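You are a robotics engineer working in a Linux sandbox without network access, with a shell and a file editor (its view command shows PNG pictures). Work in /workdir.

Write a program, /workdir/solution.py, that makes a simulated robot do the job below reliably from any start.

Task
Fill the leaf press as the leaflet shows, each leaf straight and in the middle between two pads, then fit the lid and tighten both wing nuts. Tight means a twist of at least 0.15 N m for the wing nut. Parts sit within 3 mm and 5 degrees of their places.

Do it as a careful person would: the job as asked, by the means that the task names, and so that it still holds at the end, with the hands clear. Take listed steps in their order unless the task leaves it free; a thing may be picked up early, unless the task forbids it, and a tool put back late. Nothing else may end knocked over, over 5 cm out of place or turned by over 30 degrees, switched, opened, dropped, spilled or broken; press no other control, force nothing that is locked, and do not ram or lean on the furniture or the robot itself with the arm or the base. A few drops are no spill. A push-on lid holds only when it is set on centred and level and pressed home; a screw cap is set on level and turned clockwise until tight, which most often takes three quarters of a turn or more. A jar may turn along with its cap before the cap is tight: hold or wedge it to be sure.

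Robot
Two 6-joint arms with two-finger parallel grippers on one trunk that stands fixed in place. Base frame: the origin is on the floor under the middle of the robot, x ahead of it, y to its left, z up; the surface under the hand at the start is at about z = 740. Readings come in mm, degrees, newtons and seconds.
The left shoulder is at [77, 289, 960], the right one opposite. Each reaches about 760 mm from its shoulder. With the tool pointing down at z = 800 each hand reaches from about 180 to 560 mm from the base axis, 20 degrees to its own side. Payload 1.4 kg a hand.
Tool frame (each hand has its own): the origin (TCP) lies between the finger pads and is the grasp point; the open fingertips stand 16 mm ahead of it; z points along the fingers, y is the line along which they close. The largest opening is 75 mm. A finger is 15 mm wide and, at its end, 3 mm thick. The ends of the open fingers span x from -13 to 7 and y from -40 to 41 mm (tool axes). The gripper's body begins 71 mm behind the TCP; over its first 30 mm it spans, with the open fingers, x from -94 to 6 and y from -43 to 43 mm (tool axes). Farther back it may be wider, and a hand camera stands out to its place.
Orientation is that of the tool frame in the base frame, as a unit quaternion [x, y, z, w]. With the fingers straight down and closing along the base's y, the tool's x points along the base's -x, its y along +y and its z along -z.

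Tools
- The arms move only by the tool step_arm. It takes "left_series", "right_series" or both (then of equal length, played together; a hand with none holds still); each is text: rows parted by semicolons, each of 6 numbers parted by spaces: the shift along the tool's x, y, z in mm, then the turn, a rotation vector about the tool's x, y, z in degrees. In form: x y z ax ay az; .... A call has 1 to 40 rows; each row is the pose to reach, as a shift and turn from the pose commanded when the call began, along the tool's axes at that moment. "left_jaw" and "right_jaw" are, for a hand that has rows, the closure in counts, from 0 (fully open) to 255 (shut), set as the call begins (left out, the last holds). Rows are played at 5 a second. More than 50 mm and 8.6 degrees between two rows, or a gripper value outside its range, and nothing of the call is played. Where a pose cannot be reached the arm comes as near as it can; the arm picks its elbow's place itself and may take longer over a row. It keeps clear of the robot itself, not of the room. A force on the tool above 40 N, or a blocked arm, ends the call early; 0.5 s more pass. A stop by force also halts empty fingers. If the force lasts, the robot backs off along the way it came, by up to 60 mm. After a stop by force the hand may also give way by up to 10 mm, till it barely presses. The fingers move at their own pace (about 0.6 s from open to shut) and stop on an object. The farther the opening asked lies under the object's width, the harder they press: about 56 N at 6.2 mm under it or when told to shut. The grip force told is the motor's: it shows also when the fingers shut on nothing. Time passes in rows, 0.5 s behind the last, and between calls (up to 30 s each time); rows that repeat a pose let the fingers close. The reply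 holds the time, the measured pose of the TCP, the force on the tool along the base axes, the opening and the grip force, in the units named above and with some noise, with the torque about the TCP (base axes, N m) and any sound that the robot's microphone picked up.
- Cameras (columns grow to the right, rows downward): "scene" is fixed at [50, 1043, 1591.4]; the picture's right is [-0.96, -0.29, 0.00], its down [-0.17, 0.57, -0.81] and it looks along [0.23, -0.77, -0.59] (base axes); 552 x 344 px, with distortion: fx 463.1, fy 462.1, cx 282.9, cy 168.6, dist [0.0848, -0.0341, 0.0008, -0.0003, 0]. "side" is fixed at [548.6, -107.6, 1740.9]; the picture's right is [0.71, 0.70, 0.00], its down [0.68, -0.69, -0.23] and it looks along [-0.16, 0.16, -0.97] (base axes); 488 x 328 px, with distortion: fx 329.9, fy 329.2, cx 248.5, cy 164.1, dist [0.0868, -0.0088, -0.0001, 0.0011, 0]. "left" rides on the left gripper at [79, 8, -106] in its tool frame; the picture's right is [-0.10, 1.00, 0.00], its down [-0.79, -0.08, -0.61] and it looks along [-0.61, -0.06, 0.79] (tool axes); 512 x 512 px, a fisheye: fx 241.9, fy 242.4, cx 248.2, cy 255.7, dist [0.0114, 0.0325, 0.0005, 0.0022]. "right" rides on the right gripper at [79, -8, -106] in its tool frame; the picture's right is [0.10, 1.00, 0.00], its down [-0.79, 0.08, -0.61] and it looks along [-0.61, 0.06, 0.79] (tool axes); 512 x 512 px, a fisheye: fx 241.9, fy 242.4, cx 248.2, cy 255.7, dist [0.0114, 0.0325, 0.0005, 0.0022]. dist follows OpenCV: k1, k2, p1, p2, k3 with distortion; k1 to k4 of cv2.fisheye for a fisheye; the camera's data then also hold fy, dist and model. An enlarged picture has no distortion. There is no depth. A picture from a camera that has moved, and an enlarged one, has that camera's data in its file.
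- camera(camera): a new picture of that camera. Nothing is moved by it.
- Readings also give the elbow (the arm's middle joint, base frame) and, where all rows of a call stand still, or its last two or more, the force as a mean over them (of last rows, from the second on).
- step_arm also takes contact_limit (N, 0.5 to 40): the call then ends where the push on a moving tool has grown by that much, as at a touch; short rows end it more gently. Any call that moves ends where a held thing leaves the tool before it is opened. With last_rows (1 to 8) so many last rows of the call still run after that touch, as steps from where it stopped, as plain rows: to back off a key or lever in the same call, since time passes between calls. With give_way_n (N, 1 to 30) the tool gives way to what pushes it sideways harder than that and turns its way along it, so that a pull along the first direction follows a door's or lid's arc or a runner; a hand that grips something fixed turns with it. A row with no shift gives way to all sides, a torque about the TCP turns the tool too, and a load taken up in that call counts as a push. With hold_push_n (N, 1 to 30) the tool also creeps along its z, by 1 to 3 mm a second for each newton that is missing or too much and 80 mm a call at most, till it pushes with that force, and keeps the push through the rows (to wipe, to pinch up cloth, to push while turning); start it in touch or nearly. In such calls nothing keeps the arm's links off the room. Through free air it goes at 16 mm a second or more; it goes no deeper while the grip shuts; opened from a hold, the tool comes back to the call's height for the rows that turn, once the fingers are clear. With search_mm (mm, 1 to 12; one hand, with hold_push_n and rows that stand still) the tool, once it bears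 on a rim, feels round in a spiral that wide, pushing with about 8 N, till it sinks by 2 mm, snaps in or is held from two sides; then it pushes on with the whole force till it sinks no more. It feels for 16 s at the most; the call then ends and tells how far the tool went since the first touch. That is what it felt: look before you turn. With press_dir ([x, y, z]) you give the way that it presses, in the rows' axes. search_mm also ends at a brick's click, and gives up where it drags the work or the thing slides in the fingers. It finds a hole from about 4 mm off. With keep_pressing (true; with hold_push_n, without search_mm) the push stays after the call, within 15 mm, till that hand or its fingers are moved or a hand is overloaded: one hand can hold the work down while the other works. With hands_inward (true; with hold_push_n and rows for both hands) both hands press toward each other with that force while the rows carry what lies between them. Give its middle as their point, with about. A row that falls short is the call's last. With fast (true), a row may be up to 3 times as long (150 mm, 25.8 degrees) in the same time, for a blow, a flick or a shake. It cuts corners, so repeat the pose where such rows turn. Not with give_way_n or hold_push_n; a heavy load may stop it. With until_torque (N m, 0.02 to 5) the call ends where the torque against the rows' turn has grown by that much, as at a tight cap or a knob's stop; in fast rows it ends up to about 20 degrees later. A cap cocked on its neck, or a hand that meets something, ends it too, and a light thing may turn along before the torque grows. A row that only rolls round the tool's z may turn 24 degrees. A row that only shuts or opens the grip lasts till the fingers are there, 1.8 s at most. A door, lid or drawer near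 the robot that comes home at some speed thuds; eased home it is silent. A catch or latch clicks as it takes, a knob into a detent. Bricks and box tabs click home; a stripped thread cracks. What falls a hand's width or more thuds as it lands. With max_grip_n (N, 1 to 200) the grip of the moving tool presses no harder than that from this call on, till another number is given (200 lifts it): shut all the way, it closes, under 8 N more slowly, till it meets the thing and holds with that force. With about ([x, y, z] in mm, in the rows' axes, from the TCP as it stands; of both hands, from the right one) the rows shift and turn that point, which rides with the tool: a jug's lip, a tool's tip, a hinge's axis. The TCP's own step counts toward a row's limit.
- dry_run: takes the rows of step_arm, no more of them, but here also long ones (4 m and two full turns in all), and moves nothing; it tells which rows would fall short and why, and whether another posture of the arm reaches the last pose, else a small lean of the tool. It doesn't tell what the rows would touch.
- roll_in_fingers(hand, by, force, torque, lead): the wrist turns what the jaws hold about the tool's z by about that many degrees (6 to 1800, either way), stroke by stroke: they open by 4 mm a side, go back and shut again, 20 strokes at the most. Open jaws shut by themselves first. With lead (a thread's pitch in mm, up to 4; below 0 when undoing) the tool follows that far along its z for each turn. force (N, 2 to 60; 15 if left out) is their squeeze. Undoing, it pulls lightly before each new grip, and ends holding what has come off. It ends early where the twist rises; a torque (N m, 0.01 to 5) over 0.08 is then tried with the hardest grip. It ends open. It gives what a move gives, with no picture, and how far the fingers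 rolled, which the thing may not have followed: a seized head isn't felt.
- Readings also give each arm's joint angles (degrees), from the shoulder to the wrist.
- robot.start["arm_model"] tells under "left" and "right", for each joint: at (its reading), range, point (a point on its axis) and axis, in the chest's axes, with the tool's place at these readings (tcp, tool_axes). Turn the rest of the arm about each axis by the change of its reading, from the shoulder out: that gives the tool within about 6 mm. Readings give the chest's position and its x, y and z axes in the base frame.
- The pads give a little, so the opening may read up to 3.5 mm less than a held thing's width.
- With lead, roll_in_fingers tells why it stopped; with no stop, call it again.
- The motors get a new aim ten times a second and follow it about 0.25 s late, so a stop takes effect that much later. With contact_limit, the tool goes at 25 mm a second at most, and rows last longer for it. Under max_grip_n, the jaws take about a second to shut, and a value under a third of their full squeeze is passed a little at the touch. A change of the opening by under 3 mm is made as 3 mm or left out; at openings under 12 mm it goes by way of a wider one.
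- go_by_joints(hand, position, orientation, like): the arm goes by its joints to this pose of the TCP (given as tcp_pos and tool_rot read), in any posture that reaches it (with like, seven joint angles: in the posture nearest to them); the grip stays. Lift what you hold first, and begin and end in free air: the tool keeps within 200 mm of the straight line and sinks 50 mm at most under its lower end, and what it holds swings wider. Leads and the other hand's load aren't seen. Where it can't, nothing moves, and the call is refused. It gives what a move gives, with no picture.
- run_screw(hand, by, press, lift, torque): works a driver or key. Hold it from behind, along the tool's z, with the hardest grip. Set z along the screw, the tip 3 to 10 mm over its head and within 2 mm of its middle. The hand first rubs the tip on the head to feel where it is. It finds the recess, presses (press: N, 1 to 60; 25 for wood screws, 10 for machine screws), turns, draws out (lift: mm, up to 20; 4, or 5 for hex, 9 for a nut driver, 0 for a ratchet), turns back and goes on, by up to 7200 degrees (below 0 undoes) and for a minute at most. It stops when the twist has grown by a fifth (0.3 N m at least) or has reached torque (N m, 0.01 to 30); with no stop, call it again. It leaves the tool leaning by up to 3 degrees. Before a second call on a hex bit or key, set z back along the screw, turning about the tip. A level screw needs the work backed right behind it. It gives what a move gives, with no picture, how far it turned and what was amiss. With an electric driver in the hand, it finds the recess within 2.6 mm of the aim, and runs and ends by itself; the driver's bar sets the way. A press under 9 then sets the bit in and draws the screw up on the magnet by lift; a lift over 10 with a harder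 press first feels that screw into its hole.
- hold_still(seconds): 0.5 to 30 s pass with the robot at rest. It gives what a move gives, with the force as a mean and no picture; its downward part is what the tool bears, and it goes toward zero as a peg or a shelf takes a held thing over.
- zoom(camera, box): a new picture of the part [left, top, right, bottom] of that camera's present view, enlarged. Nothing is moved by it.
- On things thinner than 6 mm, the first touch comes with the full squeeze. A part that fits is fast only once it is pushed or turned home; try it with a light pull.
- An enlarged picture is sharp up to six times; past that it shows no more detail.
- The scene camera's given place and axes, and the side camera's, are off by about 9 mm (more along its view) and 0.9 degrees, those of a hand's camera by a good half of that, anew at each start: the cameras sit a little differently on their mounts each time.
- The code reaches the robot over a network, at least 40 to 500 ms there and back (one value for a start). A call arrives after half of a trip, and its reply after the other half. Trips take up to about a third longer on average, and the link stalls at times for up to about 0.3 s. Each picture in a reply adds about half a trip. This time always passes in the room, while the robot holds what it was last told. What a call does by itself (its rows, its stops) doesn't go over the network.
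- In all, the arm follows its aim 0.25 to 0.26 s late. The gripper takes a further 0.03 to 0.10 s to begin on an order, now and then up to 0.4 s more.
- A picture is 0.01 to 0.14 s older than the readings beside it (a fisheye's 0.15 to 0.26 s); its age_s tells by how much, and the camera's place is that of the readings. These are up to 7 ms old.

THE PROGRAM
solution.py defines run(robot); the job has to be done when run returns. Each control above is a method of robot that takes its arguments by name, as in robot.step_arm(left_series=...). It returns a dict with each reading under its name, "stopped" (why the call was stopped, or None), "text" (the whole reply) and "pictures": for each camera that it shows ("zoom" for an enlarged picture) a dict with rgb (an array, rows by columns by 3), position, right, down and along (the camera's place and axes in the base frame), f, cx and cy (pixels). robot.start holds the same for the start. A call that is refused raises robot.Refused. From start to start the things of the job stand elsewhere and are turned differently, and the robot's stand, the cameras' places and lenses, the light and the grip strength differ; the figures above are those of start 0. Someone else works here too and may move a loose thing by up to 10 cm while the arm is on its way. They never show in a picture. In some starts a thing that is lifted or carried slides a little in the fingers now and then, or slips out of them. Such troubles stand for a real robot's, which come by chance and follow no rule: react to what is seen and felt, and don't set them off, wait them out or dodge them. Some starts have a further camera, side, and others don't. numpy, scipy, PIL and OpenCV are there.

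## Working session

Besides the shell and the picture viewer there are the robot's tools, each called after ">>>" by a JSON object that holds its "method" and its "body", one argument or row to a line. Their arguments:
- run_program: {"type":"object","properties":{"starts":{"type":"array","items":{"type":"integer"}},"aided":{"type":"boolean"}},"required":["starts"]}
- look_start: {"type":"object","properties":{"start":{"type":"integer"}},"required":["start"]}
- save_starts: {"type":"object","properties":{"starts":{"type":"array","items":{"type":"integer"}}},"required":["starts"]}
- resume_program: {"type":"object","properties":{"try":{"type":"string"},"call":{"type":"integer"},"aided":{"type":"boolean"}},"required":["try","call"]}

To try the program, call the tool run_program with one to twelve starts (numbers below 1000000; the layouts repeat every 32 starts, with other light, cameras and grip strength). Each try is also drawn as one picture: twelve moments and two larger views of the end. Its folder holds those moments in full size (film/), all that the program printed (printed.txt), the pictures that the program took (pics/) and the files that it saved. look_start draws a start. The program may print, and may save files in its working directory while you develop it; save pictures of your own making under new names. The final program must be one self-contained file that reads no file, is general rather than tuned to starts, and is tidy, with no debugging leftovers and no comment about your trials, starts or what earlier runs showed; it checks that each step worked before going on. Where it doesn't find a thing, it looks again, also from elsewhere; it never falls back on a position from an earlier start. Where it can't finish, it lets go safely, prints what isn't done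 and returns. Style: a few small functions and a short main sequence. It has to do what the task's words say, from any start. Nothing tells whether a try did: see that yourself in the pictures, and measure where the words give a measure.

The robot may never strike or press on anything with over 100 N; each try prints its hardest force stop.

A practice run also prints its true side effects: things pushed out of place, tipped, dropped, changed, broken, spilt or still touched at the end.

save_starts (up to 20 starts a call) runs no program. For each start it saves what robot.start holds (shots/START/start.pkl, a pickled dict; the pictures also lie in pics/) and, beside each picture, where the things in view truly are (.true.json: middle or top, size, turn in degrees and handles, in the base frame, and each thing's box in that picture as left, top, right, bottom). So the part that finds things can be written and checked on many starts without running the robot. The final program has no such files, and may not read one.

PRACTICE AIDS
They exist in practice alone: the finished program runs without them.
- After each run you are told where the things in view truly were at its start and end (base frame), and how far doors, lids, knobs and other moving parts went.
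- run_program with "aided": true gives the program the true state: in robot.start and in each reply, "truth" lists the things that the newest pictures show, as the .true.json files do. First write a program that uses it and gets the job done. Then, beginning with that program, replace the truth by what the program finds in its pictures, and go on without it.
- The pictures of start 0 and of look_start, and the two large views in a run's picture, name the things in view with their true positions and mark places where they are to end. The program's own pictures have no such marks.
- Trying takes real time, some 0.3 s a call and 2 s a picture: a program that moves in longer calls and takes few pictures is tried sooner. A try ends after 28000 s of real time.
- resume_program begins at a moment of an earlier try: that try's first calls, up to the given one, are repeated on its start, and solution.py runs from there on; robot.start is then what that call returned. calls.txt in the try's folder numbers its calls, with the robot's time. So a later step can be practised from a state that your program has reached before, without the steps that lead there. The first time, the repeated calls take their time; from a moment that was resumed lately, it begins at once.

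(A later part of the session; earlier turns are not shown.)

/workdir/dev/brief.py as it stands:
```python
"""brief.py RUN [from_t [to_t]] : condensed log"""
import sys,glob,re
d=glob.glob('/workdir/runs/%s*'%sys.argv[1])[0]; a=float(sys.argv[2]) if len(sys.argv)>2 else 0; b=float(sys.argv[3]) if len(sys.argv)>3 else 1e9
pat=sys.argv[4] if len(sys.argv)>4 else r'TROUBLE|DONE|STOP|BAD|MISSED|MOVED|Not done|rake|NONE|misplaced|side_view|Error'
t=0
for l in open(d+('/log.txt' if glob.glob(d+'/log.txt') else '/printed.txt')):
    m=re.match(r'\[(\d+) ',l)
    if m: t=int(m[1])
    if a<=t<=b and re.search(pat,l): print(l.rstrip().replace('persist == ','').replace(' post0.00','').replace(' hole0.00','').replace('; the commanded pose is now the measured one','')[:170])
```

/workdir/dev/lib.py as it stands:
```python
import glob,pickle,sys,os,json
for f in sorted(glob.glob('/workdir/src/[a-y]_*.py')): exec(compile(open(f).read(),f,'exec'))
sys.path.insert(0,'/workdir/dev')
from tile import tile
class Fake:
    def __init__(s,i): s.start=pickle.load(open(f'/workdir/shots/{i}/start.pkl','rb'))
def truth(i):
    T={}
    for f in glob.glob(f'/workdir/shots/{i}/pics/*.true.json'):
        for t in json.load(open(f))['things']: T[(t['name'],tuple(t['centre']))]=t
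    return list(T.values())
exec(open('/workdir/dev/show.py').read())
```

```bash
cd /workdir && python3 dev/brief.py 027_start5 380 720 '.' | grep -v "^.*measure_load" | cut -c1-175 | head -70
```

```text
[384 p67] sight_press right (330.7 93.8 742.8 y90.4 t0.0) top(331.9 94.3 745.1 y90.4 t0.3) s0.99 bolts 0.92 tip1.00 off[ 0.5 -1.2  2.1  0. ]
[384 p67] misplaced red leaf OK [ 0.54 -0.16 -0.01  0.24 -0.07 -0.66] s0.99 r0.12
[384 p68]   T base [341.0, 90.0] y90 | p(1.0 -2.0 756 y0) RED(1.0 -1.0 760 y-1)
[384 p68] DONE add_layer red leaf call 185 cpu 16
[394 p70] sight left pad (408.0 420.0 748.0 y84.0 t0.0) -> (408.2 419.5 752.6 y86.0 t0.0) s0.97 r0.08 hole1.00
[394 p70] plan_move pad (408.2 419.5 752.6 y86.0 t0.0) left at0 tilt0 -> (330.7 93.8 761.3 y90.4 t0.0)
[404 p71] sight_press left (329.7 92.5 742.4 y90.3 t0.0) top(330.9 93.4 743.8 y90.2 t0.2) s0.99 bolts 0.95 tip1.00 off[ 0.8 -1.3  1.3 -0.1]
[410 p72] sight left pad (408.2 419.5 752.6 y86.0 t0.0) -> (406.4 419.0 752.0 y86.4 t0.0) s0.96 r0.14 hole0.92
[420 p72] pick pad w55.7
[427 p74] sight_press left (331.3 91.7 742.3 y90.9 t0.0) top(332.9 92.3 744.7 y90.4 t0.8) s0.97 bolts 0.93 tip0.94 off[ 0.7 -1.5  1.7 -0.2]
[427 p74] side_view_error [ 0.8  1.5  0.2 -0.6]
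[455 p77] sight_press left (330.6 91.1 742.4 y90.2 t0.0) top(330.4 92.8 747.2 y90.0 t1.5) s0.99 bolts 0.93 tip0.87 off[ 1.6  0.1  4.6 -0.3]
[455 p77] misplaced pad BAD [ 5.68  0.15  6.27 -0.36  0.75 -0.16] s0.79 r0.26 hole0.23
[460 p78] sight left pad (330.4 96.8 767.1 y90.1 t0.8) -> (330.9 94.0 762.9 y89.9 t0.0) s0.95 r0.12 hole0.75
[460 p78] plan_move pad (330.9 94.0 762.9 y89.9 t0.0) left at0 tilt0 -> (330.6 91.1 760.9 y90.2 t0.0)
[467 p79] sight_press left (330.1 92.5 742.3 y90.2 t0.0) top(329.7 94.4 752.1 y90.0 t1.4) s0.99 bolts 0.81 tip0.95 off[ 1.8  0.3  9.5 -0.3]
[471 p80] sight left pad (330.9 94.0 762.9 y89.9 t0.0) -> (330.5 97.2 766.6 y90.2 t0.0) s0.77 r0.27 hole0.38
[484 p80] TROUBLE in pick : the pad is not between the fingers
[484 p80] Trying again, because the pad is not between the fingers.
[494 p82] sight left pad (494.0 412.0 748.0 y84.0 t0.0) -> (493.2 414.3 752.6 y86.2 t0.0) s0.95 r0.09 hole1.00
[494 p82] plan_move pad (493.2 414.3 752.6 y86.2 t0.0) left at0 tilt0 -> (330.1 92.5 760.8 y90.2 t0.0)
[503 p83] sight_press left (322.5 92.0 741.8 y90.0 t0.0) top(322.1 94.4 752.8 y89.7 t1.9) s0.99 bolts 0.86 tip0.94 off[ 2.6  0.4 11.3 -0.3]
[509 p84] sight left pad (493.2 414.3 752.6 y86.2 t0.0) -> (493.6 413.6 753.6 y86.6 t0.0) s0.96 r0.13 hole0.83
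[519 p84] pick pad w55.7
[526 p86] sight_press left (324.1 91.0 742.6 y90.8 t0.0) top(323.0 91.9 750.3 y90.2 t0.8) s0.99 bolts 0.74 tip0.55 off[ 0.9  1.1  6.9 -0.5]
[526 p86] side_view_error [ 1.   1.6 -0.8 -0.9]
[554 p89] sight_press left (322.5 90.8 742.7 y89.8 t0.0) top(323.4 91.3 749.8 y89.8 t0.1) s0.99 bolts 0.83 tip1.00 off[ 0.4 -1.1  6.7 -0. ]
[554 p89] misplaced pad BAD [ 0.51 -1.01  7.13 -0.03 -0.11 -0.01] s0.96 r0.12
[559 p90] sight left pad (323.5 91.3 768.3 y89.8 t0.1) -> (326.0 92.4 768.1 y89.8 t0.0) s0.96 r0.09 hole0.71
[559 p90] plan_move pad (326.0 92.4 768.1 y89.8 t0.0) left at0 tilt0 -> (322.5 90.8 761.2 y89.8 t0.0)
[566 p91] sight_press left MISSED top(323.6 92.3 755.2 y89.9 t0.3) s0.99
[571 p93] sight_press left MISSED top(327.0 93.5 755.9 y89.7 t0.1) s0.99
[571 p94] sight_press left MISSED top(578.7 403.5 742.8 y86.3 t0.3) s1.00 bolts 0.04 tip0.00 off[-0.5 -0.5  0.8  0.1]
[571 p95] sight_press left MISSED top(331.6 -384.3 742.2 y98.4 t0.3) s0.50
[577 p97] sight_press left MISSED top(582.3 402.9 745.8 y86.4 t0.8) s1.00 bolts 0.08 tip0.47 off[-1.8  1.8  3.  -0.1]
[582 p99] sight_press left (323.3 100.0 742.0 y89.7 t0.0) top(324.1 98.1 750.0 y89.5 t0.9) s1.00 bolts 0.50 tip0.94 off[-1.  -0.8  9.2 -0.2]
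[587 p100] sight left pad (326.0 92.4 768.1 y89.8 t0.0) -> (326.2 91.7 767.7 y89.8 t0.0) s0.96 r0.09 hole0.79
[587 p100] plan_move pad (326.2 91.7 767.7 y89.8 t0.0) left at0 tilt0 -> (323.3 100.0 760.5 y89.7 t0.0)
[594 p101] sight_press left MISSED top(323.5 92.4 754.8 y89.9 t0.3) s0.99
[599 p103] sight_press left MISSED top(327.2 93.6 755.7 y89.8 t0.1) s0.99
[599 p104] sight_press left MISSED top(578.7 403.7 743.0 y86.3 t0.4) s1.00 bolts 0.04 tip0.00 off[-0.3 -0.4  1.   0. ]
[599 p105] sight_press left MISSED top(332.2 -382.9 742.5 y98.4 t0.3) s0.50
[605 p107] sight_press left MISSED top(581.8 404.3 745.4 y86.5 t0.7) s1.00 bolts 0.09 tip0.47 off[-2.1  1.2  2.5 -0.2]
[609 p109] sight_press left (323.0 99.9 742.0 y89.5 t0.0) top(323.9 98.2 750.4 y89.4 t0.8) s1.00 bolts 0.55 tip1.00 off[-0.9 -1.   9.4 -0.1]
[614 p110] sight left pad (326.2 91.7 767.7 y89.8 t0.0) -> (326.3 92.2 767.7 y89.8 t0.0) s0.96 r0.09 hole0.75
[614 p110] plan_move pad (326.3 92.2 767.7 y89.8 t0.0) left at0 tilt0 -> (323.0 99.9 760.5 y89.5 t0.0)
[621 p111] sight_press left MISSED top(323.6 92.3 754.9 y89.8 t0.3) s0.98
[626 p113] sight_press left MISSED top(327.4 93.2 755.7 y89.7 t0.3) s0.99
[626 p114] sight_press left MISSED top(579.3 403.5 743.1 y86.3 t0.5) s1.00 bolts 0.05 tip0.00 off[ 0.2  0.1  0.7 -0. ]
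[626 p115] sight_press left MISSED top(332.3 -384.8 742.4 y98.4 t0.3) s0.50
[632 p117] sight_press left MISSED top(582.2 403.4 746.2 y86.4 t0.8) s1.00 bolts 0.08 tip0.47 off[-1.3  1.1  2.9 -0.2]
[637 p119] sight_press left (323.6 99.3 742.0 y89.6 t0.0) top(324.5 97.8 750.5 y89.5 t0.8) s1.00 bolts 0.51 tip0.88 off[-0.3 -1.  10.1 -0.1]
[642 p120] sight left pad (326.3 92.2 767.7 y89.8 t0.0) -> (326.3 92.2 767.8 y89.8 t0.0) s0.97 r0.08 hole0.79
[642 p120] plan_move pad (326.3 92.2 767.8 y89.8 t0.0) left at0 tilt0 -> (323.6 99.3 760.5 y89.6 t0.0)
[649 p121] sight_press left MISSED top(323.6 92.4 755.0 y89.9 t0.2) s0.99
[654 p123] sight_press left MISSED top(327.1 93.6 755.7 y89.7 t0.2) s0.99
[654 p124] sight_press left MISSED top(579.3 403.5 743.0 y86.2 t0.4) s1.00 bolts 0.07 tip0.00 off[-0.3 -1.2  0.7 -0.1]
[654 p125] sight_press left MISSED top(331.5 -385.0 741.6 y98.4 t0.3) s0.50
[660 p127] sight_press left MISSED top(582.0 403.8 745.8 y86.5 t0.8) s1.00 bolts 0.11 tip0.47 off[-0.4  0.6  1.8 -0.3]
[665 p129] sight_press left (322.7 99.3 741.9 y89.5 t0.0) top(323.6 97.8 750.6 y89.4 t0.8) s1.00 bolts 0.56 tip0.94 off[-0.1 -0.9 10.4 -0.1]
[670 p130] sight left pad (326.3 92.2 767.8 y89.8 t0.0) -> (326.3 92.0 767.7 y89.7 t0.0) s0.95 r0.09 hole0.67
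[670 p130] plan_move pad (326.3 92.0 767.7 y89.7 t0.0) left at0 tilt0 -> (322.7 99.3 760.4 y89.5 t0.0)
[677 p131] sight_press left MISSED top(323.7 92.8 754.7 y89.9 t0.4) s0.99
[682 p133] sight_press left MISSED top(327.6 93.2 755.6 y89.8 t0.2) s0.99
[682 p134] sight_press left MISSED top(578.8 403.8 742.9 y86.4 t0.4) s1.00 bolts 0.04 tip0.00 off[-0.3 -0.2  0.9  0. ]
[682 p135] sight_press left MISSED top(333.0 -385.4 741.8 y98.5 t0.3) s0.50
[688 p137] sight_press left MISSED top(582.1 403.7 746.0 y86.4 t0.8) s1.00 bolts 0.07 tip0.47 off[-1.3  0.5  2.6 -0.5]
[693 p139] sight_press left (323.8 99.3 742.0 y89.6 t0.0) top(324.7 97.9 750.9 y89.5 t0.7) s1.00 bolts 0.54 tip1.00 off[-0.4 -1.  10.2 -0.1]
[698 p140] sight left pad (326.3 92.0 767.7 y89.7 t0.0) -> (326.4 92.0 767.7 y89.8 t0.0) s0.97 r0.08 hole0.83
[698 p140] plan_move pad (326.4 92.0 767.7 y89.8 t0.0) left at0 tilt0 -> (323.8 99.3 760.5 y89.6 t0.0)
```

View /workdir/runs/027_start5/film.png

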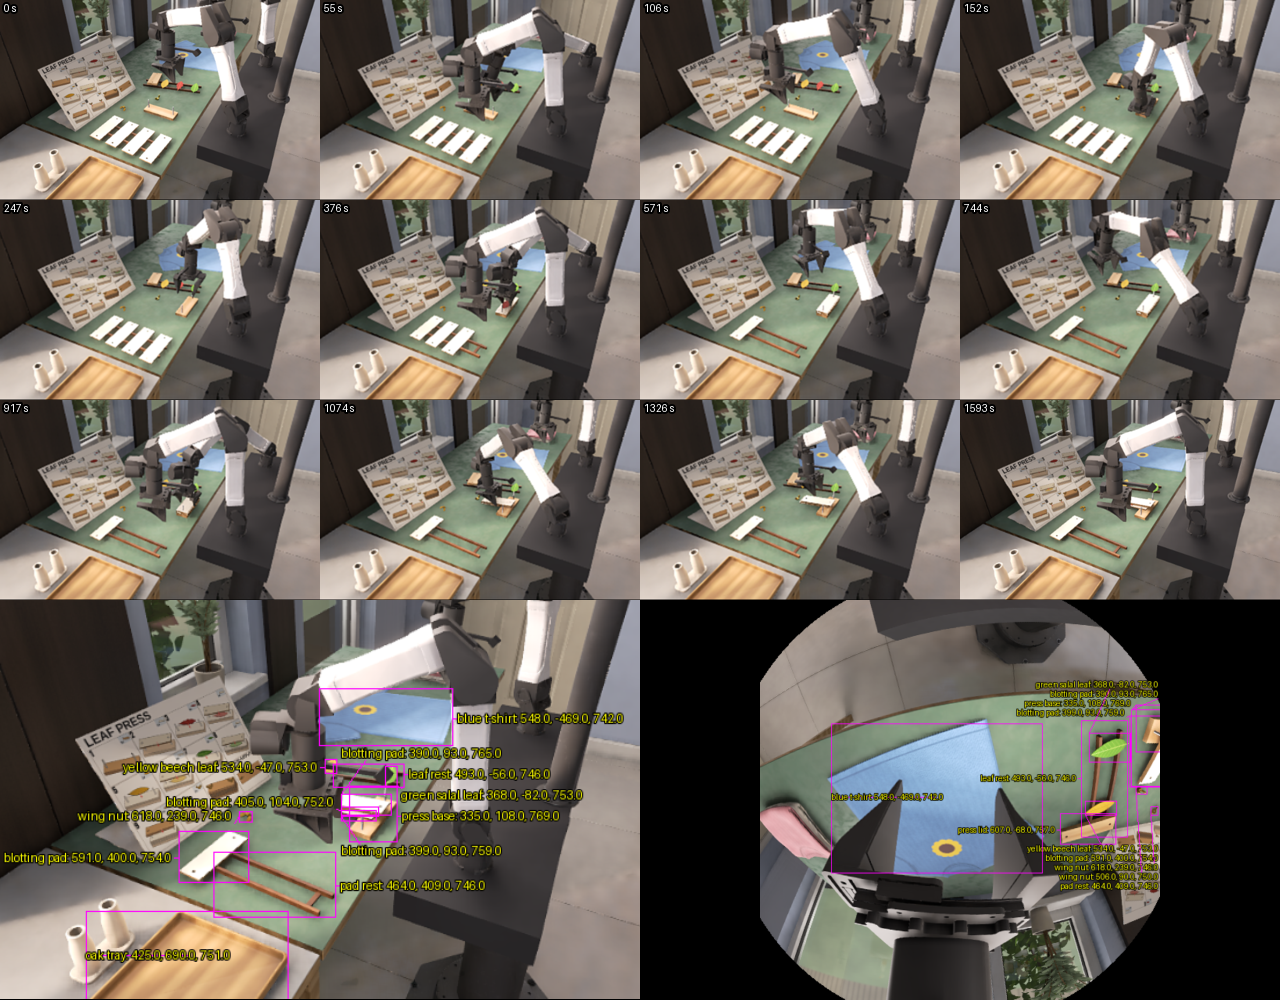

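```bash
cd /workdir && cat dev/fits.py; python3 dev/fits.py 027_start5 77 78 80; grep -hE "misplaced (pad|lid)" runs/025*/log.txt runs/027*/log.txt | sed 's/.*misplaced//' | sort -k3 | awk '{print}' | cut -c1-110 | head -90
```

```text
exec(open('/workdir/dev/lib.py').read())
def load_fits(d):
    pics=[p for p in sorted(glob.glob(d+'/pics/*.png'),key=lambda p:int(os.path.basename(p).split('_')[0])) if int(os.path.basename(p).split('_')[0])>0]
    out=[]
    with open(d+'/fits.pkl','rb') as f:
        while 1:
            try: r=pickle.load(f)
            except EOFError: break
            r['file']=pics[r['n']-1] if r['n']<=len(pics) else None; out.append(r)
    return out,pics
def view_of(r):
    rgb=cv2.imread(r['file'])[...,::-1]; v=View(dict(r['lens'],rgb=rgb),r['camera']); v.blind=np.unpackbits(r['blind'])[:rgb.shape[0]*rgb.shape[1]].reshape(rgb.shape[:2])
    sh=Shape(**{k:x for k,x in r['shape'].items() if k not in ('points','spacing')}); return v,sh
if __name__=='__main__':
    d=glob.glob('/workdir/runs/%s*'%sys.argv[1])[0]; F,pics=load_fits(d); ims=[]
    for n in map(int,sys.argv[2:]):
        rs=[r for r in F if r['n']==n]; im=None
        if not rs: im=cv2.imread(pics[n-1])
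        for mat in dict.fromkeys(r['shape']['material'] for r in rs):
            r=max((r for r in rs if r['shape']['material']==mat),key=lambda r:r['score']); v,sh=view_of(r); f=Fit(r['pose'],r['matched']); im=show(v,sh,f,im)
        cv2.putText(im,'p%d'%n,(4,20),0,.7,(0,255,255),2); ims.append(im)
    k=len(ims); tile(ims,'/workdir/view/t.png',min(k,3 if k<7 else 4),1.0 if k<3 else .8 if k<7 else .6)
 pad OK [ 0.06  0.88  2.3   0.26 -0.17 -0.27] s0.98 r0.09 post0.00 hole0.00
 pad OK [ 0.17  0.94  1.36 -0.14  0.36  0.06] s0.95 r0.11 post0.00 hole0.00
 pad OK [ 0.2   0.19  0.96 -0.2  -0.06  0.07] s0.96 r0.09 post0.00 hole0.00
 pad OK [ 0.28  0.54  3.08 -0.09  0.49 -0.17] s0.96 r0.12 post0.00 hole0.00
 pad OK [ 0.3   0.4   2.35 -0.06  0.23 -0.09] s0.97 r0.09 post0.00 hole0.00
 pad OK [ 0.32 -0.16  2.71  0.04  0.41  0.03] s0.96 r0.10 post0.00 hole0.00
 pad OK [ 0.33  1.2   2.77  0.3  -0.49 -0.06] s0.94 r0.13 post0.00 hole0.00
 pad OK [ 0.33 -0.35  2.39  0.   -0.09 -0.06] s0.96 r0.12 post0.00 hole0.00
 pad OK [ 0.38 -0.03  3.03 -0.13  1.06 -0.1 ] s0.94 r0.14 post0.00 hole0.00
 pad OK [ 0.4   0.73  1.8   0.17 -0.13  0.08] s0.96 r0.09 post0.00 hole0.00
 pad OK [ 0.51  0.92  2.48 -0.18  0.31 -0.12] s0.96 r0.11 post0.00 hole0.00
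 pad BAD [ 0.51 -1.01  7.13 -0.03 -0.11 -0.01] s0.96 r0.12 post0.00 hole0.00
 pad OK [ 0.53  0.22  3.3   0.36 -0.1  -0.15] s0.95 r0.14 post0.00 hole0.00
 pad OK [ 0.53  0.84  1.35 -0.03 -0.5  -0.06] s0.96 r0.08 post0.00 hole0.00
 pad OK [ 0.62  0.07  1.97 -0.01  0.58 -0.12] s0.95 r0.14 post0.00 hole0.00
 pad OK [ 0.64  1.19  1.48  0.22 -0.27 -0.05] s0.96 r0.09 post0.00 hole0.00
 pad OK [ 0.72  0.35  2.5   0.37 -0.82  0.06] s0.96 r0.11 post0.00 hole0.00
 pad OK [ 0.96  0.51  2.11 -0.31  0.25 -0.71] s0.95 r0.13 post0.00 hole0.00
 pad OK [ 1.06  2.13  4.04  0.37 -0.95  1.03] s0.87 r0.20 post0.00 hole0.00
 pad OK [ 1.1   0.47  2.16  0.37 -0.24  0.02] s0.98 r0.09 post0.00 hole0.00
 pad OK [ 1.15  0.84  1.83  0.21 -0.34 -0.45] s0.93 r0.17 post0.00 hole0.00
 pad OK [ 1.17  0.52  1.96 -0.3   0.48  0.09] s0.97 r0.08 post0.00 hole0.00
 lid OK [ 1.78 -2.51  1.22 -0.33 -0.09 -1.27] s0.85 r0.22 post0.00 hole0.25
 lid OK [ 1.89 -0.33  1.57  0.1   0.07 -0.41] s1.00 r0.07 post0.00 hole0.25
 pad OK [ 4.11 -0.07  5.58 -0.    0.18  0.01] s0.79 r0.24 post0.00 hole0.20
 pad BAD [ 5.68  0.15  6.27 -0.36  0.75 -0.16] s0.79 r0.26 post0.00 hole0.23
 pad OK [-0.18  1.22  2.01  0.41 -0.25 -0.11] s0.94 r0.12 post0.00 hole0.00
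 pad OK [-0.22  0.29  2.21  0.25 -0.24  0.36] s0.94 r0.11 post0.00 hole0.00
 pad OK [-0.35 -0.58  1.51 -0.02 -0.06  0.11] s0.95 r0.10 post0.00 hole0.00
 pad OK [-0.37 -0.17  2.22  0.21 -0.29  0.05] s0.97 r0.09 post0.00 hole0.00
 lid OK [-0.48  1.09  1.33 -0.04 -0.24 -0.38] s0.99 r0.09 post0.00 hole0.12
 lid OK [-0.51 -0.03 -0.01  0.36 -0.02  0.05] s0.99 r0.07 post0.00 hole0.88
 pad OK [-0.67  0.79  1.05  0.03  0.55 -0.1 ] s0.96 r0.10 post0.00 hole0.00
 pad OK [-0.67 -0.22  1.29  0.12  0.05  0.09] s0.97 r0.10 post0.00 hole0.00
 pad OK [-0.68  1.23  1.85  0.02 -0.18 -0.09] s0.96 r0.08 post0.00 hole0.00
 pad OK [-0.69  0.35  1.88 -0.04  0.77  0.1 ] s0.96 r0.10 post0.00 hole0.00
 lid OK [-0.73  0.89  0.27  0.11 -0.09  0.02] s0.96 r0.12 post0.00 hole0.89
 pad OK [-0.75 -0.28  3.53 -0.19  1.6  -0.27] s0.94 r0.18 post0.00 hole0.00
 pad OK [-0.8   0.6   0.86 -0.08  0.02  0.05] s0.96 r0.09 post0.00 hole0.00
 pad OK [-0.81 -0.36  1.51 -0.06  0.13 -0.02] s0.98 r0.08 post0.00 hole0.00
 pad OK [-0.99 -3.42  3.88 -0.3   1.59  3.01] s0.93 r0.18 post0.00 hole0.00
 pad OK [-1.07 -0.85  1.88  0.14 -0.3   0.03] s0.96 r0.09 post0.00 hole0.00
 pad OK [-1.11  1.07  1.52 -0.02  0.65 -0.07] s0.98 r0.06 post0.00 hole0.00
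 pad OK [-1.13  0.95  1.23  0.02  0.64 -0.13] s0.97 r0.10 post0.00 hole0.00
 pad OK [-1.15  0.81  1.51 -0.25  0.14  0.33] s0.96 r0.10 post0.00 hole0.00
 pad OK [-1.27  0.94  1.51  0.11  0.55 -0.27] s0.95 r0.09 post0.00 hole0.00
 pad OK [-1.32 -0.16  1.33  0.16  0.04 -0.43] s0.96 r0.08 post0.00 hole0.00
 pad OK [-1.44 -1.01  2.03  0.12  0.63  0.04] s0.97 r0.10 post0.00 hole0.00
 pad OK [-1.47  0.85  1.66 -0.11 -0.86 -0.27] s0.94 r0.15 post0.00 hole0.00
 pad OK [-1.64 -0.15  1.74  0.05  0.64  0.13] s0.98 r0.09 post0.00 hole0.00
 lid OK [-1.66  0.3   2.11  0.35 -0.39  0.12] s0.98 r0.11 post0.00 hole0.38
 lid OK [-1.66  0.41  1.08  0.13 -0.12 -0.1 ] s0.99 r0.08 post0.00 hole0.00
 pad OK [-1.71 -0.68  1.36  0.02  0.66 -0.17] s0.93 r0.13 post0.00 hole0.00
 lid OK [-2.04 -0.99  2.08 -0.05 -0.73 -0.18] s0.90 r0.17 post0.00 hole0.50
 pad OK [0.22 1.33 1.77 0.24 0.49 0.15] s0.95 r0.10 post0.00 hole0.00
 pad OK [0.34 0.14 2.08 0.27 0.46 0.07] s0.96 r0.10 post0.00 hole0.00
```

View /workdir/view/t.png

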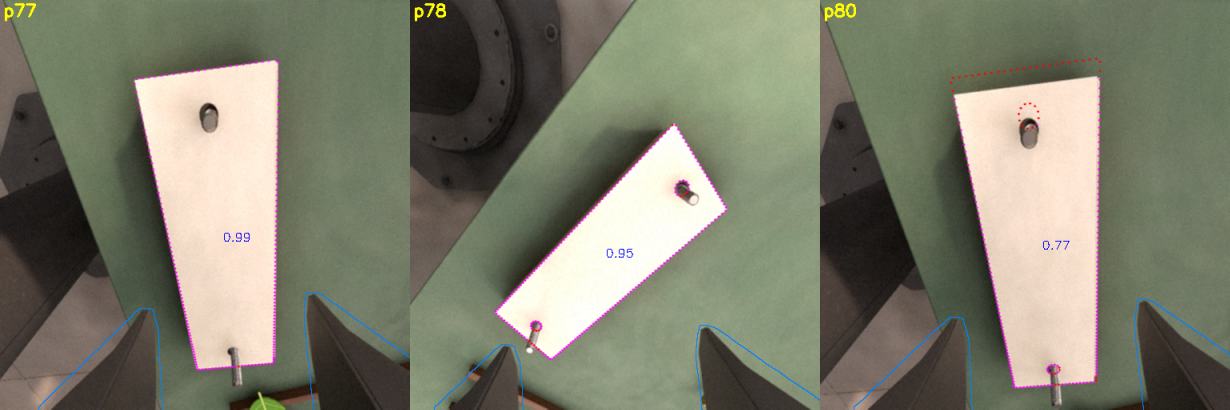

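```bash
cd /workdir && python3 dev/brief.py 027_start24 900 1150 '.' | cut -c1-190 | head -70; echo; python3 dev/brief.py 027_start29 780 810 '.' | cut -c1-170
```

```text
[904 p143] sight_press left (313.8 95.2 742.4 y90.3 t0.0) top(314.0 96.7 743.9 y90.3 t0.1) s0.99 bolts 1.00 tip1.00 off[ 1.4 -0.3  1.3  0. ]
[904 p143] misplaced green leaf OK [ 0.46 -1.64  0.07 -0.11 -0.18  0.58] s1.00 r0.10
[904 p144]   T base [303.0, 108.0] y-87 | p(-0.9 1.1 756 y0) RED(-0.9 2.0 760 y-1) p(-0.9 1.1 763 y0) YEL(-1.9 1.1 766 y-1) p(-0.9 1.1 769 y0) GRE(0.9 -1.1 772 y1)
[904 p144] DONE add_layer green leaf call 431 cpu 42
[910 p146] sight left pad (644.0 442.0 748.0 y84.0 t0.0) -> (638.1 442.9 755.1 y87.2 t0.0) s1.00 r0.04 hole1.00
[910 p146] plan_move pad (638.1 442.9 755.1 y87.2 t0.0) NONE
[916 p147] sight left pad (638.1 442.9 755.1 y87.2 t0.0) -> (647.2 443.8 756.7 y87.2 t0.0) s0.99 r0.08 hole0.88
[927 p147] rake pad (638.1 442.9 755.1 y87.2 t0.0) -> (552.3 448.5 756.7 y87.2 t0.0)
[932 p148] sight left pad (552.3 448.5 756.7 y87.2 t0.0) -> (547.5 450.2 754.6 y86.9 t0.0) s0.99 r0.05 hole1.00
[932 p148] plan_move pad (547.5 450.2 754.6 y86.9 t0.0) left at-3 tilt10 -> (313.8 95.2 773.9 y-89.7 t0.0)
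[940 p149] sight_press left (313.6 95.1 741.3 y90.0 t0.0) top(313.8 96.3 743.0 y90.0 t0.3) s0.99 bolts 0.95 tip0.86 off[ 1.5 -0.2  2.2 -0. ]
[948 p150] sight left pad (547.5 450.2 754.6 y86.9 t0.0) -> (550.1 451.7 754.6 y86.9 t0.0) s0.98 r0.08 hole1.00
[958 p150] pick pad w55.6
[960 p151] measure_load [-1.26 -0.5   1.19 -0.24 -0.06 -0.1 ] w55.6 s0.99 r0.05 hole0.96
[968 p151] note left STOP stopped in row 27 (left hand): the held thing left the tool
[968 p151] TROUBLE in look_past_load : the left arm was stopped on its way: stopped in row 27 (left hand): the held thing left the tool
[968 p151] Trying again, because the left arm was stopped on its way: stopped in row 27 (left hand): the held thing left the tool.
[969 p151] note left STOP stopped in row 1 (left hand): the held thing left the tool
[987 p153] sight left pad (394.0 70.0 748.0 y90.0 t0.0) -> (395.2 68.0 744.7 y90.0 t0.0) s0.98 r0.06 hole1.00
[987 p153] plan_move pad (395.2 68.0 744.7 y90.0 t0.0) left at0 tilt0 -> (313.6 95.1 772.8 y90.0 t0.0)
[995 p154] sight_press left (313.7 95.6 742.1 y90.1 t0.0) top(313.9 96.5 743.0 y90.1 t0.2) s0.99 bolts 0.95 tip0.89 off[ 0.9 -0.2  0.9  0. ]
[1000 p155] sight left pad (395.2 68.0 744.7 y90.0 t0.0) -> (396.2 64.3 748.4 y90.1 t0.0) s0.96 r0.10 hole0.88
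[1009 p155] pick pad w55.6
[1011 p156] measure_load [-0.25 -1.15  2.1  -0.2   4.41  0.03] w55.6 s0.96 r0.09 hole0.92
[1015 p157] sight_press left (313.9 95.4 742.2 y89.9 t0.0) top(314.4 96.2 743.5 y90.1 t0.2) s0.98 bolts 0.96 tip1.00 off[ 0.6 -0.4  1.   0.3]
[1015 p157] side_view_error [ 0.1  0.2 -0.1  0.2]
[1018 p158] measure_load [ 0.02 -0.03  0.03 -0.25 -0.05  0.02] w55.6 s0.96 r0.10 hole0.83
[1034 p159] measure_load [-0.05  0.02  0.01  0.09 -0.   -0.01] w55.6 s0.95 r0.12 hole0.75
[1043 p160] sight_press left (313.6 95.5 742.3 y89.9 t0.0) top(313.2 96.3 744.2 y90.0 t0.5) s0.99 bolts 0.99 tip0.96 off[0.8 0.4 1.8 0.1]
[1043 p160] misplaced pad OK [ 1.17  0.52  1.96 -0.3   0.48  0.09] s0.97 r0.08
[1043 p161]   T base [303.0, 108.0] y-87 | p(-0.9 1.1 756 y0) RED(-0.9 2.0 760 y-1) p(-0.9 1.1 763 y0) YEL(-1.9 1.1 766 y-1) p(-0.9 1.1 769 y0) GRE(0.9 -1.1 772 y1) p(0.0
[1043 p161] DONE add_layer pad call 494 cpu 46
[1053 p163] sight right lid (586.0 -26.0 748.0 y96.0 t0.0) -> (585.1 -26.8 750.8 y95.6 t0.0) s0.99 r0.05 hole1.00
[1053 p163] plan_move lid (585.1 -26.8 750.8 y95.6 t0.0) NONE
[1053 p163] plan_move lid (585.1 -26.8 750.8 y95.6 t0.0) left at12 tilt-48 -> (450.0 -150.0 740.0 y180.0 t0.0)
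[1066 p164] sight left lid (585.1 -26.8 750.8 y95.6 t0.0) -> (594.8 -31.3 757.6 y95.6 t0.0) s0.99 r0.07 hole1.00
[1066 p164] TROUBLE in pick : the left hand cannot reach its aim
[1066 p164] Trying again, because the left hand cannot reach its aim.
[1076 p164] note left STOP stopped in row 19 (left hand): the arm was blocked
[1076 p164] TROUBLE in fetch : the left arm was stopped on its way: stopped in row 19 (left hand): the arm was blocked
[1076 p164] Trying again, because the left arm was stopped on its way: stopped in row 19 (left hand): the arm was blocked.
[1085 p166] sight right lid (586.0 -24.0 748.0 y96.0 t0.0) -> (585.3 -25.7 751.0 y95.7 t0.0) s1.00 r0.05 hole1.00
[1085 p166] plan_move lid (585.3 -25.7 751.0 y95.7 t0.0) NONE
[1085 p166] plan_move lid (585.3 -25.7 751.0 y95.7 t0.0) left at12 tilt-48 -> (450.0 -150.0 740.0 y180.0 t0.0)
[1099 p167] sight left lid (585.3 -25.7 751.0 y95.7 t0.0) -> (593.9 -31.0 757.4 y95.5 t0.0) s0.99 r0.07 hole0.96
[1106 p167] pick lid w55.6
[1108 p168] measure_load [-9.02 -0.28  4.95 -0.63  0.14  0.82] w55.6 s0.86 r0.22 hole0.12
[1115 p168] note left STOP stopped in row 19 (left hand): the force on the tool passed its limit at 40 N (the readings are from after the stop); the commanded pose is now
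[1115 p168] TROUBLE in fetch : the left arm was stopped on its way: stopped in row 19 (left hand): the force on the tool passed its limit at 40 N (the readings are from a
[1115 p168] Trying again, because the left arm was stopped on its way: stopped in row 19 (left hand): the force on the tool passed its limit at 40 N (the readings are fro
[1133 p168] TROUBLE in fetch : the left arm was stopped on its way: the arm fell short
[1133 p168] Trying again, because the left arm was stopped on its way: the arm fell short.
[1142 p168] note left STOP stopped in row 19 (left hand): the arm was blocked
[1142 p168] TROUBLE in fetch : the left arm was stopped on its way: stopped in row 19 (left hand): the arm was blocked
[1142 p168] Not done, because the left arm was stopped on its way: stopped in row 19 (left hand): the arm was blocked.

[780 p133] sight_press left (407.0 21.1 742.3 y72.9 t0.0) top(407.4 18.9 743.4 y73.1 t0.6) s0.99 bolts 0.91 tip0.97 off[-1.9 -1.2  0.9  0.1]
[780 p133] misplaced green leaf OK [ 0.02 -0.25 -0.33  0.04  0.23  0.02] s0.99 r0.12
[780 p134]   T base [403.0, 21.0] y-107 | p(0.7 1.2 756 y0) RED(1.6 1.5 760 y-1) p(1.9 0.6 763 y0) YEL(0.3 -1.0 766 y0) p(1.6 1.5 769 y0) GRE(0.0 0.0 772 y0)
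[780 p134] DONE add_layer green leaf call 405 cpu 37
[784 p136] sight left pad (414.0 448.0 748.0 y0.0 t0.0) -> None s0.51 r0.53
[784 p137] sight left pad (566.0 454.0 748.0 y0.0 t0.0) -> None s0.52 r0.53
[784 p138] sight left pad (638.0 304.0 748.0 y90.0 t0.0) -> (635.7 305.0 751.6 y87.4 t0.0) s0.96 r0.06 hole1.00
[784 p138] plan_move pad (635.7 305.0 751.6 y87.4 t0.0) NONE
[791 p139] sight left pad (635.7 305.0 751.6 y87.4 t0.0) -> (640.5 308.1 752.1 y87.6 t0.0) s0.99 r0.06 hole0.92
[791 p139] TROUBLE in rake : the left hand cannot reach its aim
[791 p139] Trying again, because the left hand cannot reach its aim.
[798 p141] sight left pad (416.0 450.0 748.0 y0.0 t0.0) -> None s0.54 r0.50
[798 p142] sight left pad (586.0 454.0 748.0 y0.0 t0.0) -> None s0.49 r0.55
[798 p143] sight left pad (636.0 306.0 748.0 y84.0 t0.0) -> (635.8 305.5 751.7 y87.4 t0.0) s0.99 r0.04 hole1.00
[798 p143] plan_move pad (635.8 305.5 751.7 y87.4 t0.0) NONE
[805 p144] sight left pad (635.8 305.5 751.7 y87.4 t0.0) -> (639.5 308.5 751.3 y87.6 t0.0) s1.00 r0.07 hole0.96
[805 p144] TROUBLE in rake : the left hand cannot reach its aim
[805 p144] Trying again, because the left hand cannot reach its aim.
```

```bash
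cd /workdir && python3 dev/brief.py 027_start0 1130 1220 '.' | cut -c1-150; echo;  python3 dev/brief.py 027_start8 1110 1300 '.' | cut -c1-150
```

```text
[1131 p180] sight_press left (294.8 88.5 742.0 y91.0 t0.0) top(299.8 93.6 745.3 y89.9 t2.4) s0.97 bolts 0.80 tip0.94 off[ 4.5 -3.3  2.2  0.1]
[1131 p181] sight_upright_nut left (299.3 28.7 800.4 y40.0 t0.0) off [3.3 6.2 4.2] s0.98
[1136 p182] sight_press left (296.6 88.7 742.0 y89.3 t0.0) top(298.7 93.2 744.0 y89.5 t0.7) s0.96 bolts 0.80 tip0.76 off[ 4.4 -2.   2.   0.2]
[1136 p183] sight_upright_nut left (298.1 27.6 799.5 y39.2 t0.0) off [2.3 4.8 3.3] s0.98
[1136 p183] has_nut left -66.0 True
[1136 p184]   T base [298.0, 87.0] y-92 | p(1.0 0.0 756 y-1) RED(0.0 -1.0 760 y-1) p(-1.0 -1.0 763 y0) YEL(0.0 -1.0 766 y0) p(-1.0 -0.0 769 y-1) GRE(-
[1136 p184] DONE add_nuts  call 572 cpu 53
[1151 p186] sight_press right (296.4 93.0 742.0 y89.9 t0.0) top(297.6 92.6 746.0 y89.9 t1.5) s0.96
[1160 p188] sight_press right (296.4 92.9 742.0 y89.9 t0.0) top(297.6 92.4 746.2 y89.9 t1.6) s0.97
[1168 p190] sight_press right (296.0 93.2 742.0 y89.9 t0.0) top(297.4 92.6 746.1 y89.9 t1.9) s0.97
[1168 p190] TROUBLE in steady : the press cannot be held
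[1168 p190] Trying again, because the press cannot be held.
[1181 p192] sight_press right (296.2 93.2 742.0 y89.8 t0.0) top(297.5 92.6 746.3 y89.8 t1.8) s0.97
[1190 p194] sight_press right (295.6 92.7 742.0 y89.8 t0.0) top(296.9 92.0 745.4 y89.8 t1.8) s0.97
[1198 p196] sight_press right (296.1 93.0 742.0 y89.9 t0.0) top(297.4 92.4 745.7 y89.9 t1.6) s0.97
[1198 p196] TROUBLE in steady : the press cannot be held
[1198 p196] Trying again, because the press cannot be held.
[1217 p198]   T base [297.0, 87.0] y-93 | p(1.0 0.1 756 y0) RED(-0.9 -1.1 760 y-1) p(-0.9 -1.1 763 y1) YEL(-1.0 -0.1 766 y1) p(-1.0 -0.1 769 y0) GRE(-

[1110 p191] sight_press left (373.4 -1.0 741.8 y89.2 t0.0) top(373.6 1.7 745.8 y88.8 t0.6) s1.00 bolts 0.75 tip0.90 off[ 2.7 -0.2  4.1 -0.4]
[1110 p191] misplaced lid OK [ 1.89 -0.33  1.57  0.1   0.07 -0.41] s1.00 r0.07 hole0.25
[1110 p192]   T base [381.0, -3.0] y-92 | p(1.9 2.1 756 y0) RED(1.7 8.1 760 y-1) p(0.9 2.0 763 y0) YEL(-0.1 2.0 766 y-2) p(-0.0 0.0 769 y-1) GRE(1.0 0
[1110 p192] DONE add_layer lid call 599 cpu 61
[1114 p194] sight_nut left [569.62  57.98] -> (578.4 61.4 751.2 y-66.5 t115.8)
[1120 p195] sight_nut left [570.17  57.79] -> (577.7 61.8 748.3 y-66.0 t116.3)
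[1128 p195] grip_nut left rel0 tilt35 w7.6
[1144 p196] sight_nut left [433.66 164.35] -> (432.7 162.5 752.0 y23.1 t115.7)
[1155 p197] sight_nut right [436.13 154.15] -> (433.9 161.6 753.2 y23.3 t116.7)
[1167 p197] grip_nut right rel89 tilt47 w36.9
[1186 p198] sight_nut right [ 426.27 -269.07] -> (430.4 -277.9 743.6 y17.6 t1.8)
[1190 p199] sight_nut right [ 430.68 -277.86] -> (429.8 -278.0 742.8 y18.0 t1.8)
[1199 p199] grip_nut right rel0 tilt0 w13.9
[1199 p200] measure_load [ 1.91  0.12 -0.57  0.49 -0.28 -0.22] w13.9 s1.00 r0.06
[1208 p201] sight_press right (373.4 1.1 741.7 y88.9 t0.0) top(374.9 -0.1 744.5 y88.8 t1.1) s0.99 bolts 0.91 tip0.88 off[-1.1 -1.5  2.9 -0.1]
[1208 p202] measure_load [-0.28 -0.12  0.27 -0.26  0.14 -0.13] w13.9 s1.00 r0.07
[1224 p202] turn_about right -184 yaw-55 F[ 0.2 -0.8  2.3] M[ 0.03  0.04 -0.02] w13.9
[1228 p203] sight_press right (373.7 0.9 741.7 y89.0 t0.0) top(373.4 1.1 742.8 y88.8 t0.4) s0.99 bolts 0.82 tip1.00 off[ 0.3  0.3  1.3 -0.2]
[1228 p204] TROUBLE in sight_upright_nut : a wing nut is not on its bolt
[1233 p205] sight_press right (372.9 0.2 742.0 y88.8 t0.0) top(373.0 -0.4 743.8 y88.8 t0.7) s0.99 bolts 0.00 tip0.00 off[-0.6 -0.1  1.8  0. ]
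[1233 p206] TROUBLE in sight_upright_nut : a wing nut is not on its bolt
[1238 p207] sight_press right (373.7 1.3 741.8 y88.9 t0.0) top(375.7 0.2 745.4 y89.1 t2.5) s0.99 bolts 0.88 tip0.82 off[-1.  -2.   3.7  0.1]
[1238 p208] TROUBLE in sight_upright_nut : a wing nut is not on its bolt
[1238 p208] has_nut right -66.0 False
[1238 p208] TROUBLE in add_nuts : a wing nut did not stay on its bolt
[1238 p208] Trying again, because a wing nut did not stay on its bolt.
[1252 p210] sight_nut left [ 600.98 -114.58] -> None
[1252 p211] sight_nut left [ 646.   -160.38] -> None
[1252 p212] sight_nut left [654.38  49.46] -> (652.2 50.8 741.8 y56.9 t1.1)
[1259 p213] sight_nut left [652.12  50.96] -> (651.8 50.2 736.3 y56.5 t1.7)
[1271 p213] grip_nut left rel-90 tilt47 w37.8
[1286 p214] sight_nut left [476.85 172.33] -> (476.7 173.7 740.7 y113.0 t0.6)
[1290 p215] sight_nut left [476.79 173.74] -> (476.1 174.3 740.4 y113.3 t1.1)
[1297 p215] grip_nut left rel-180 tilt0 w14.0
[1297 p216] measure_load [-0.67  0.01  1.7   0.14  0.65  0.05] w14.0 s1.00 r0.08
```

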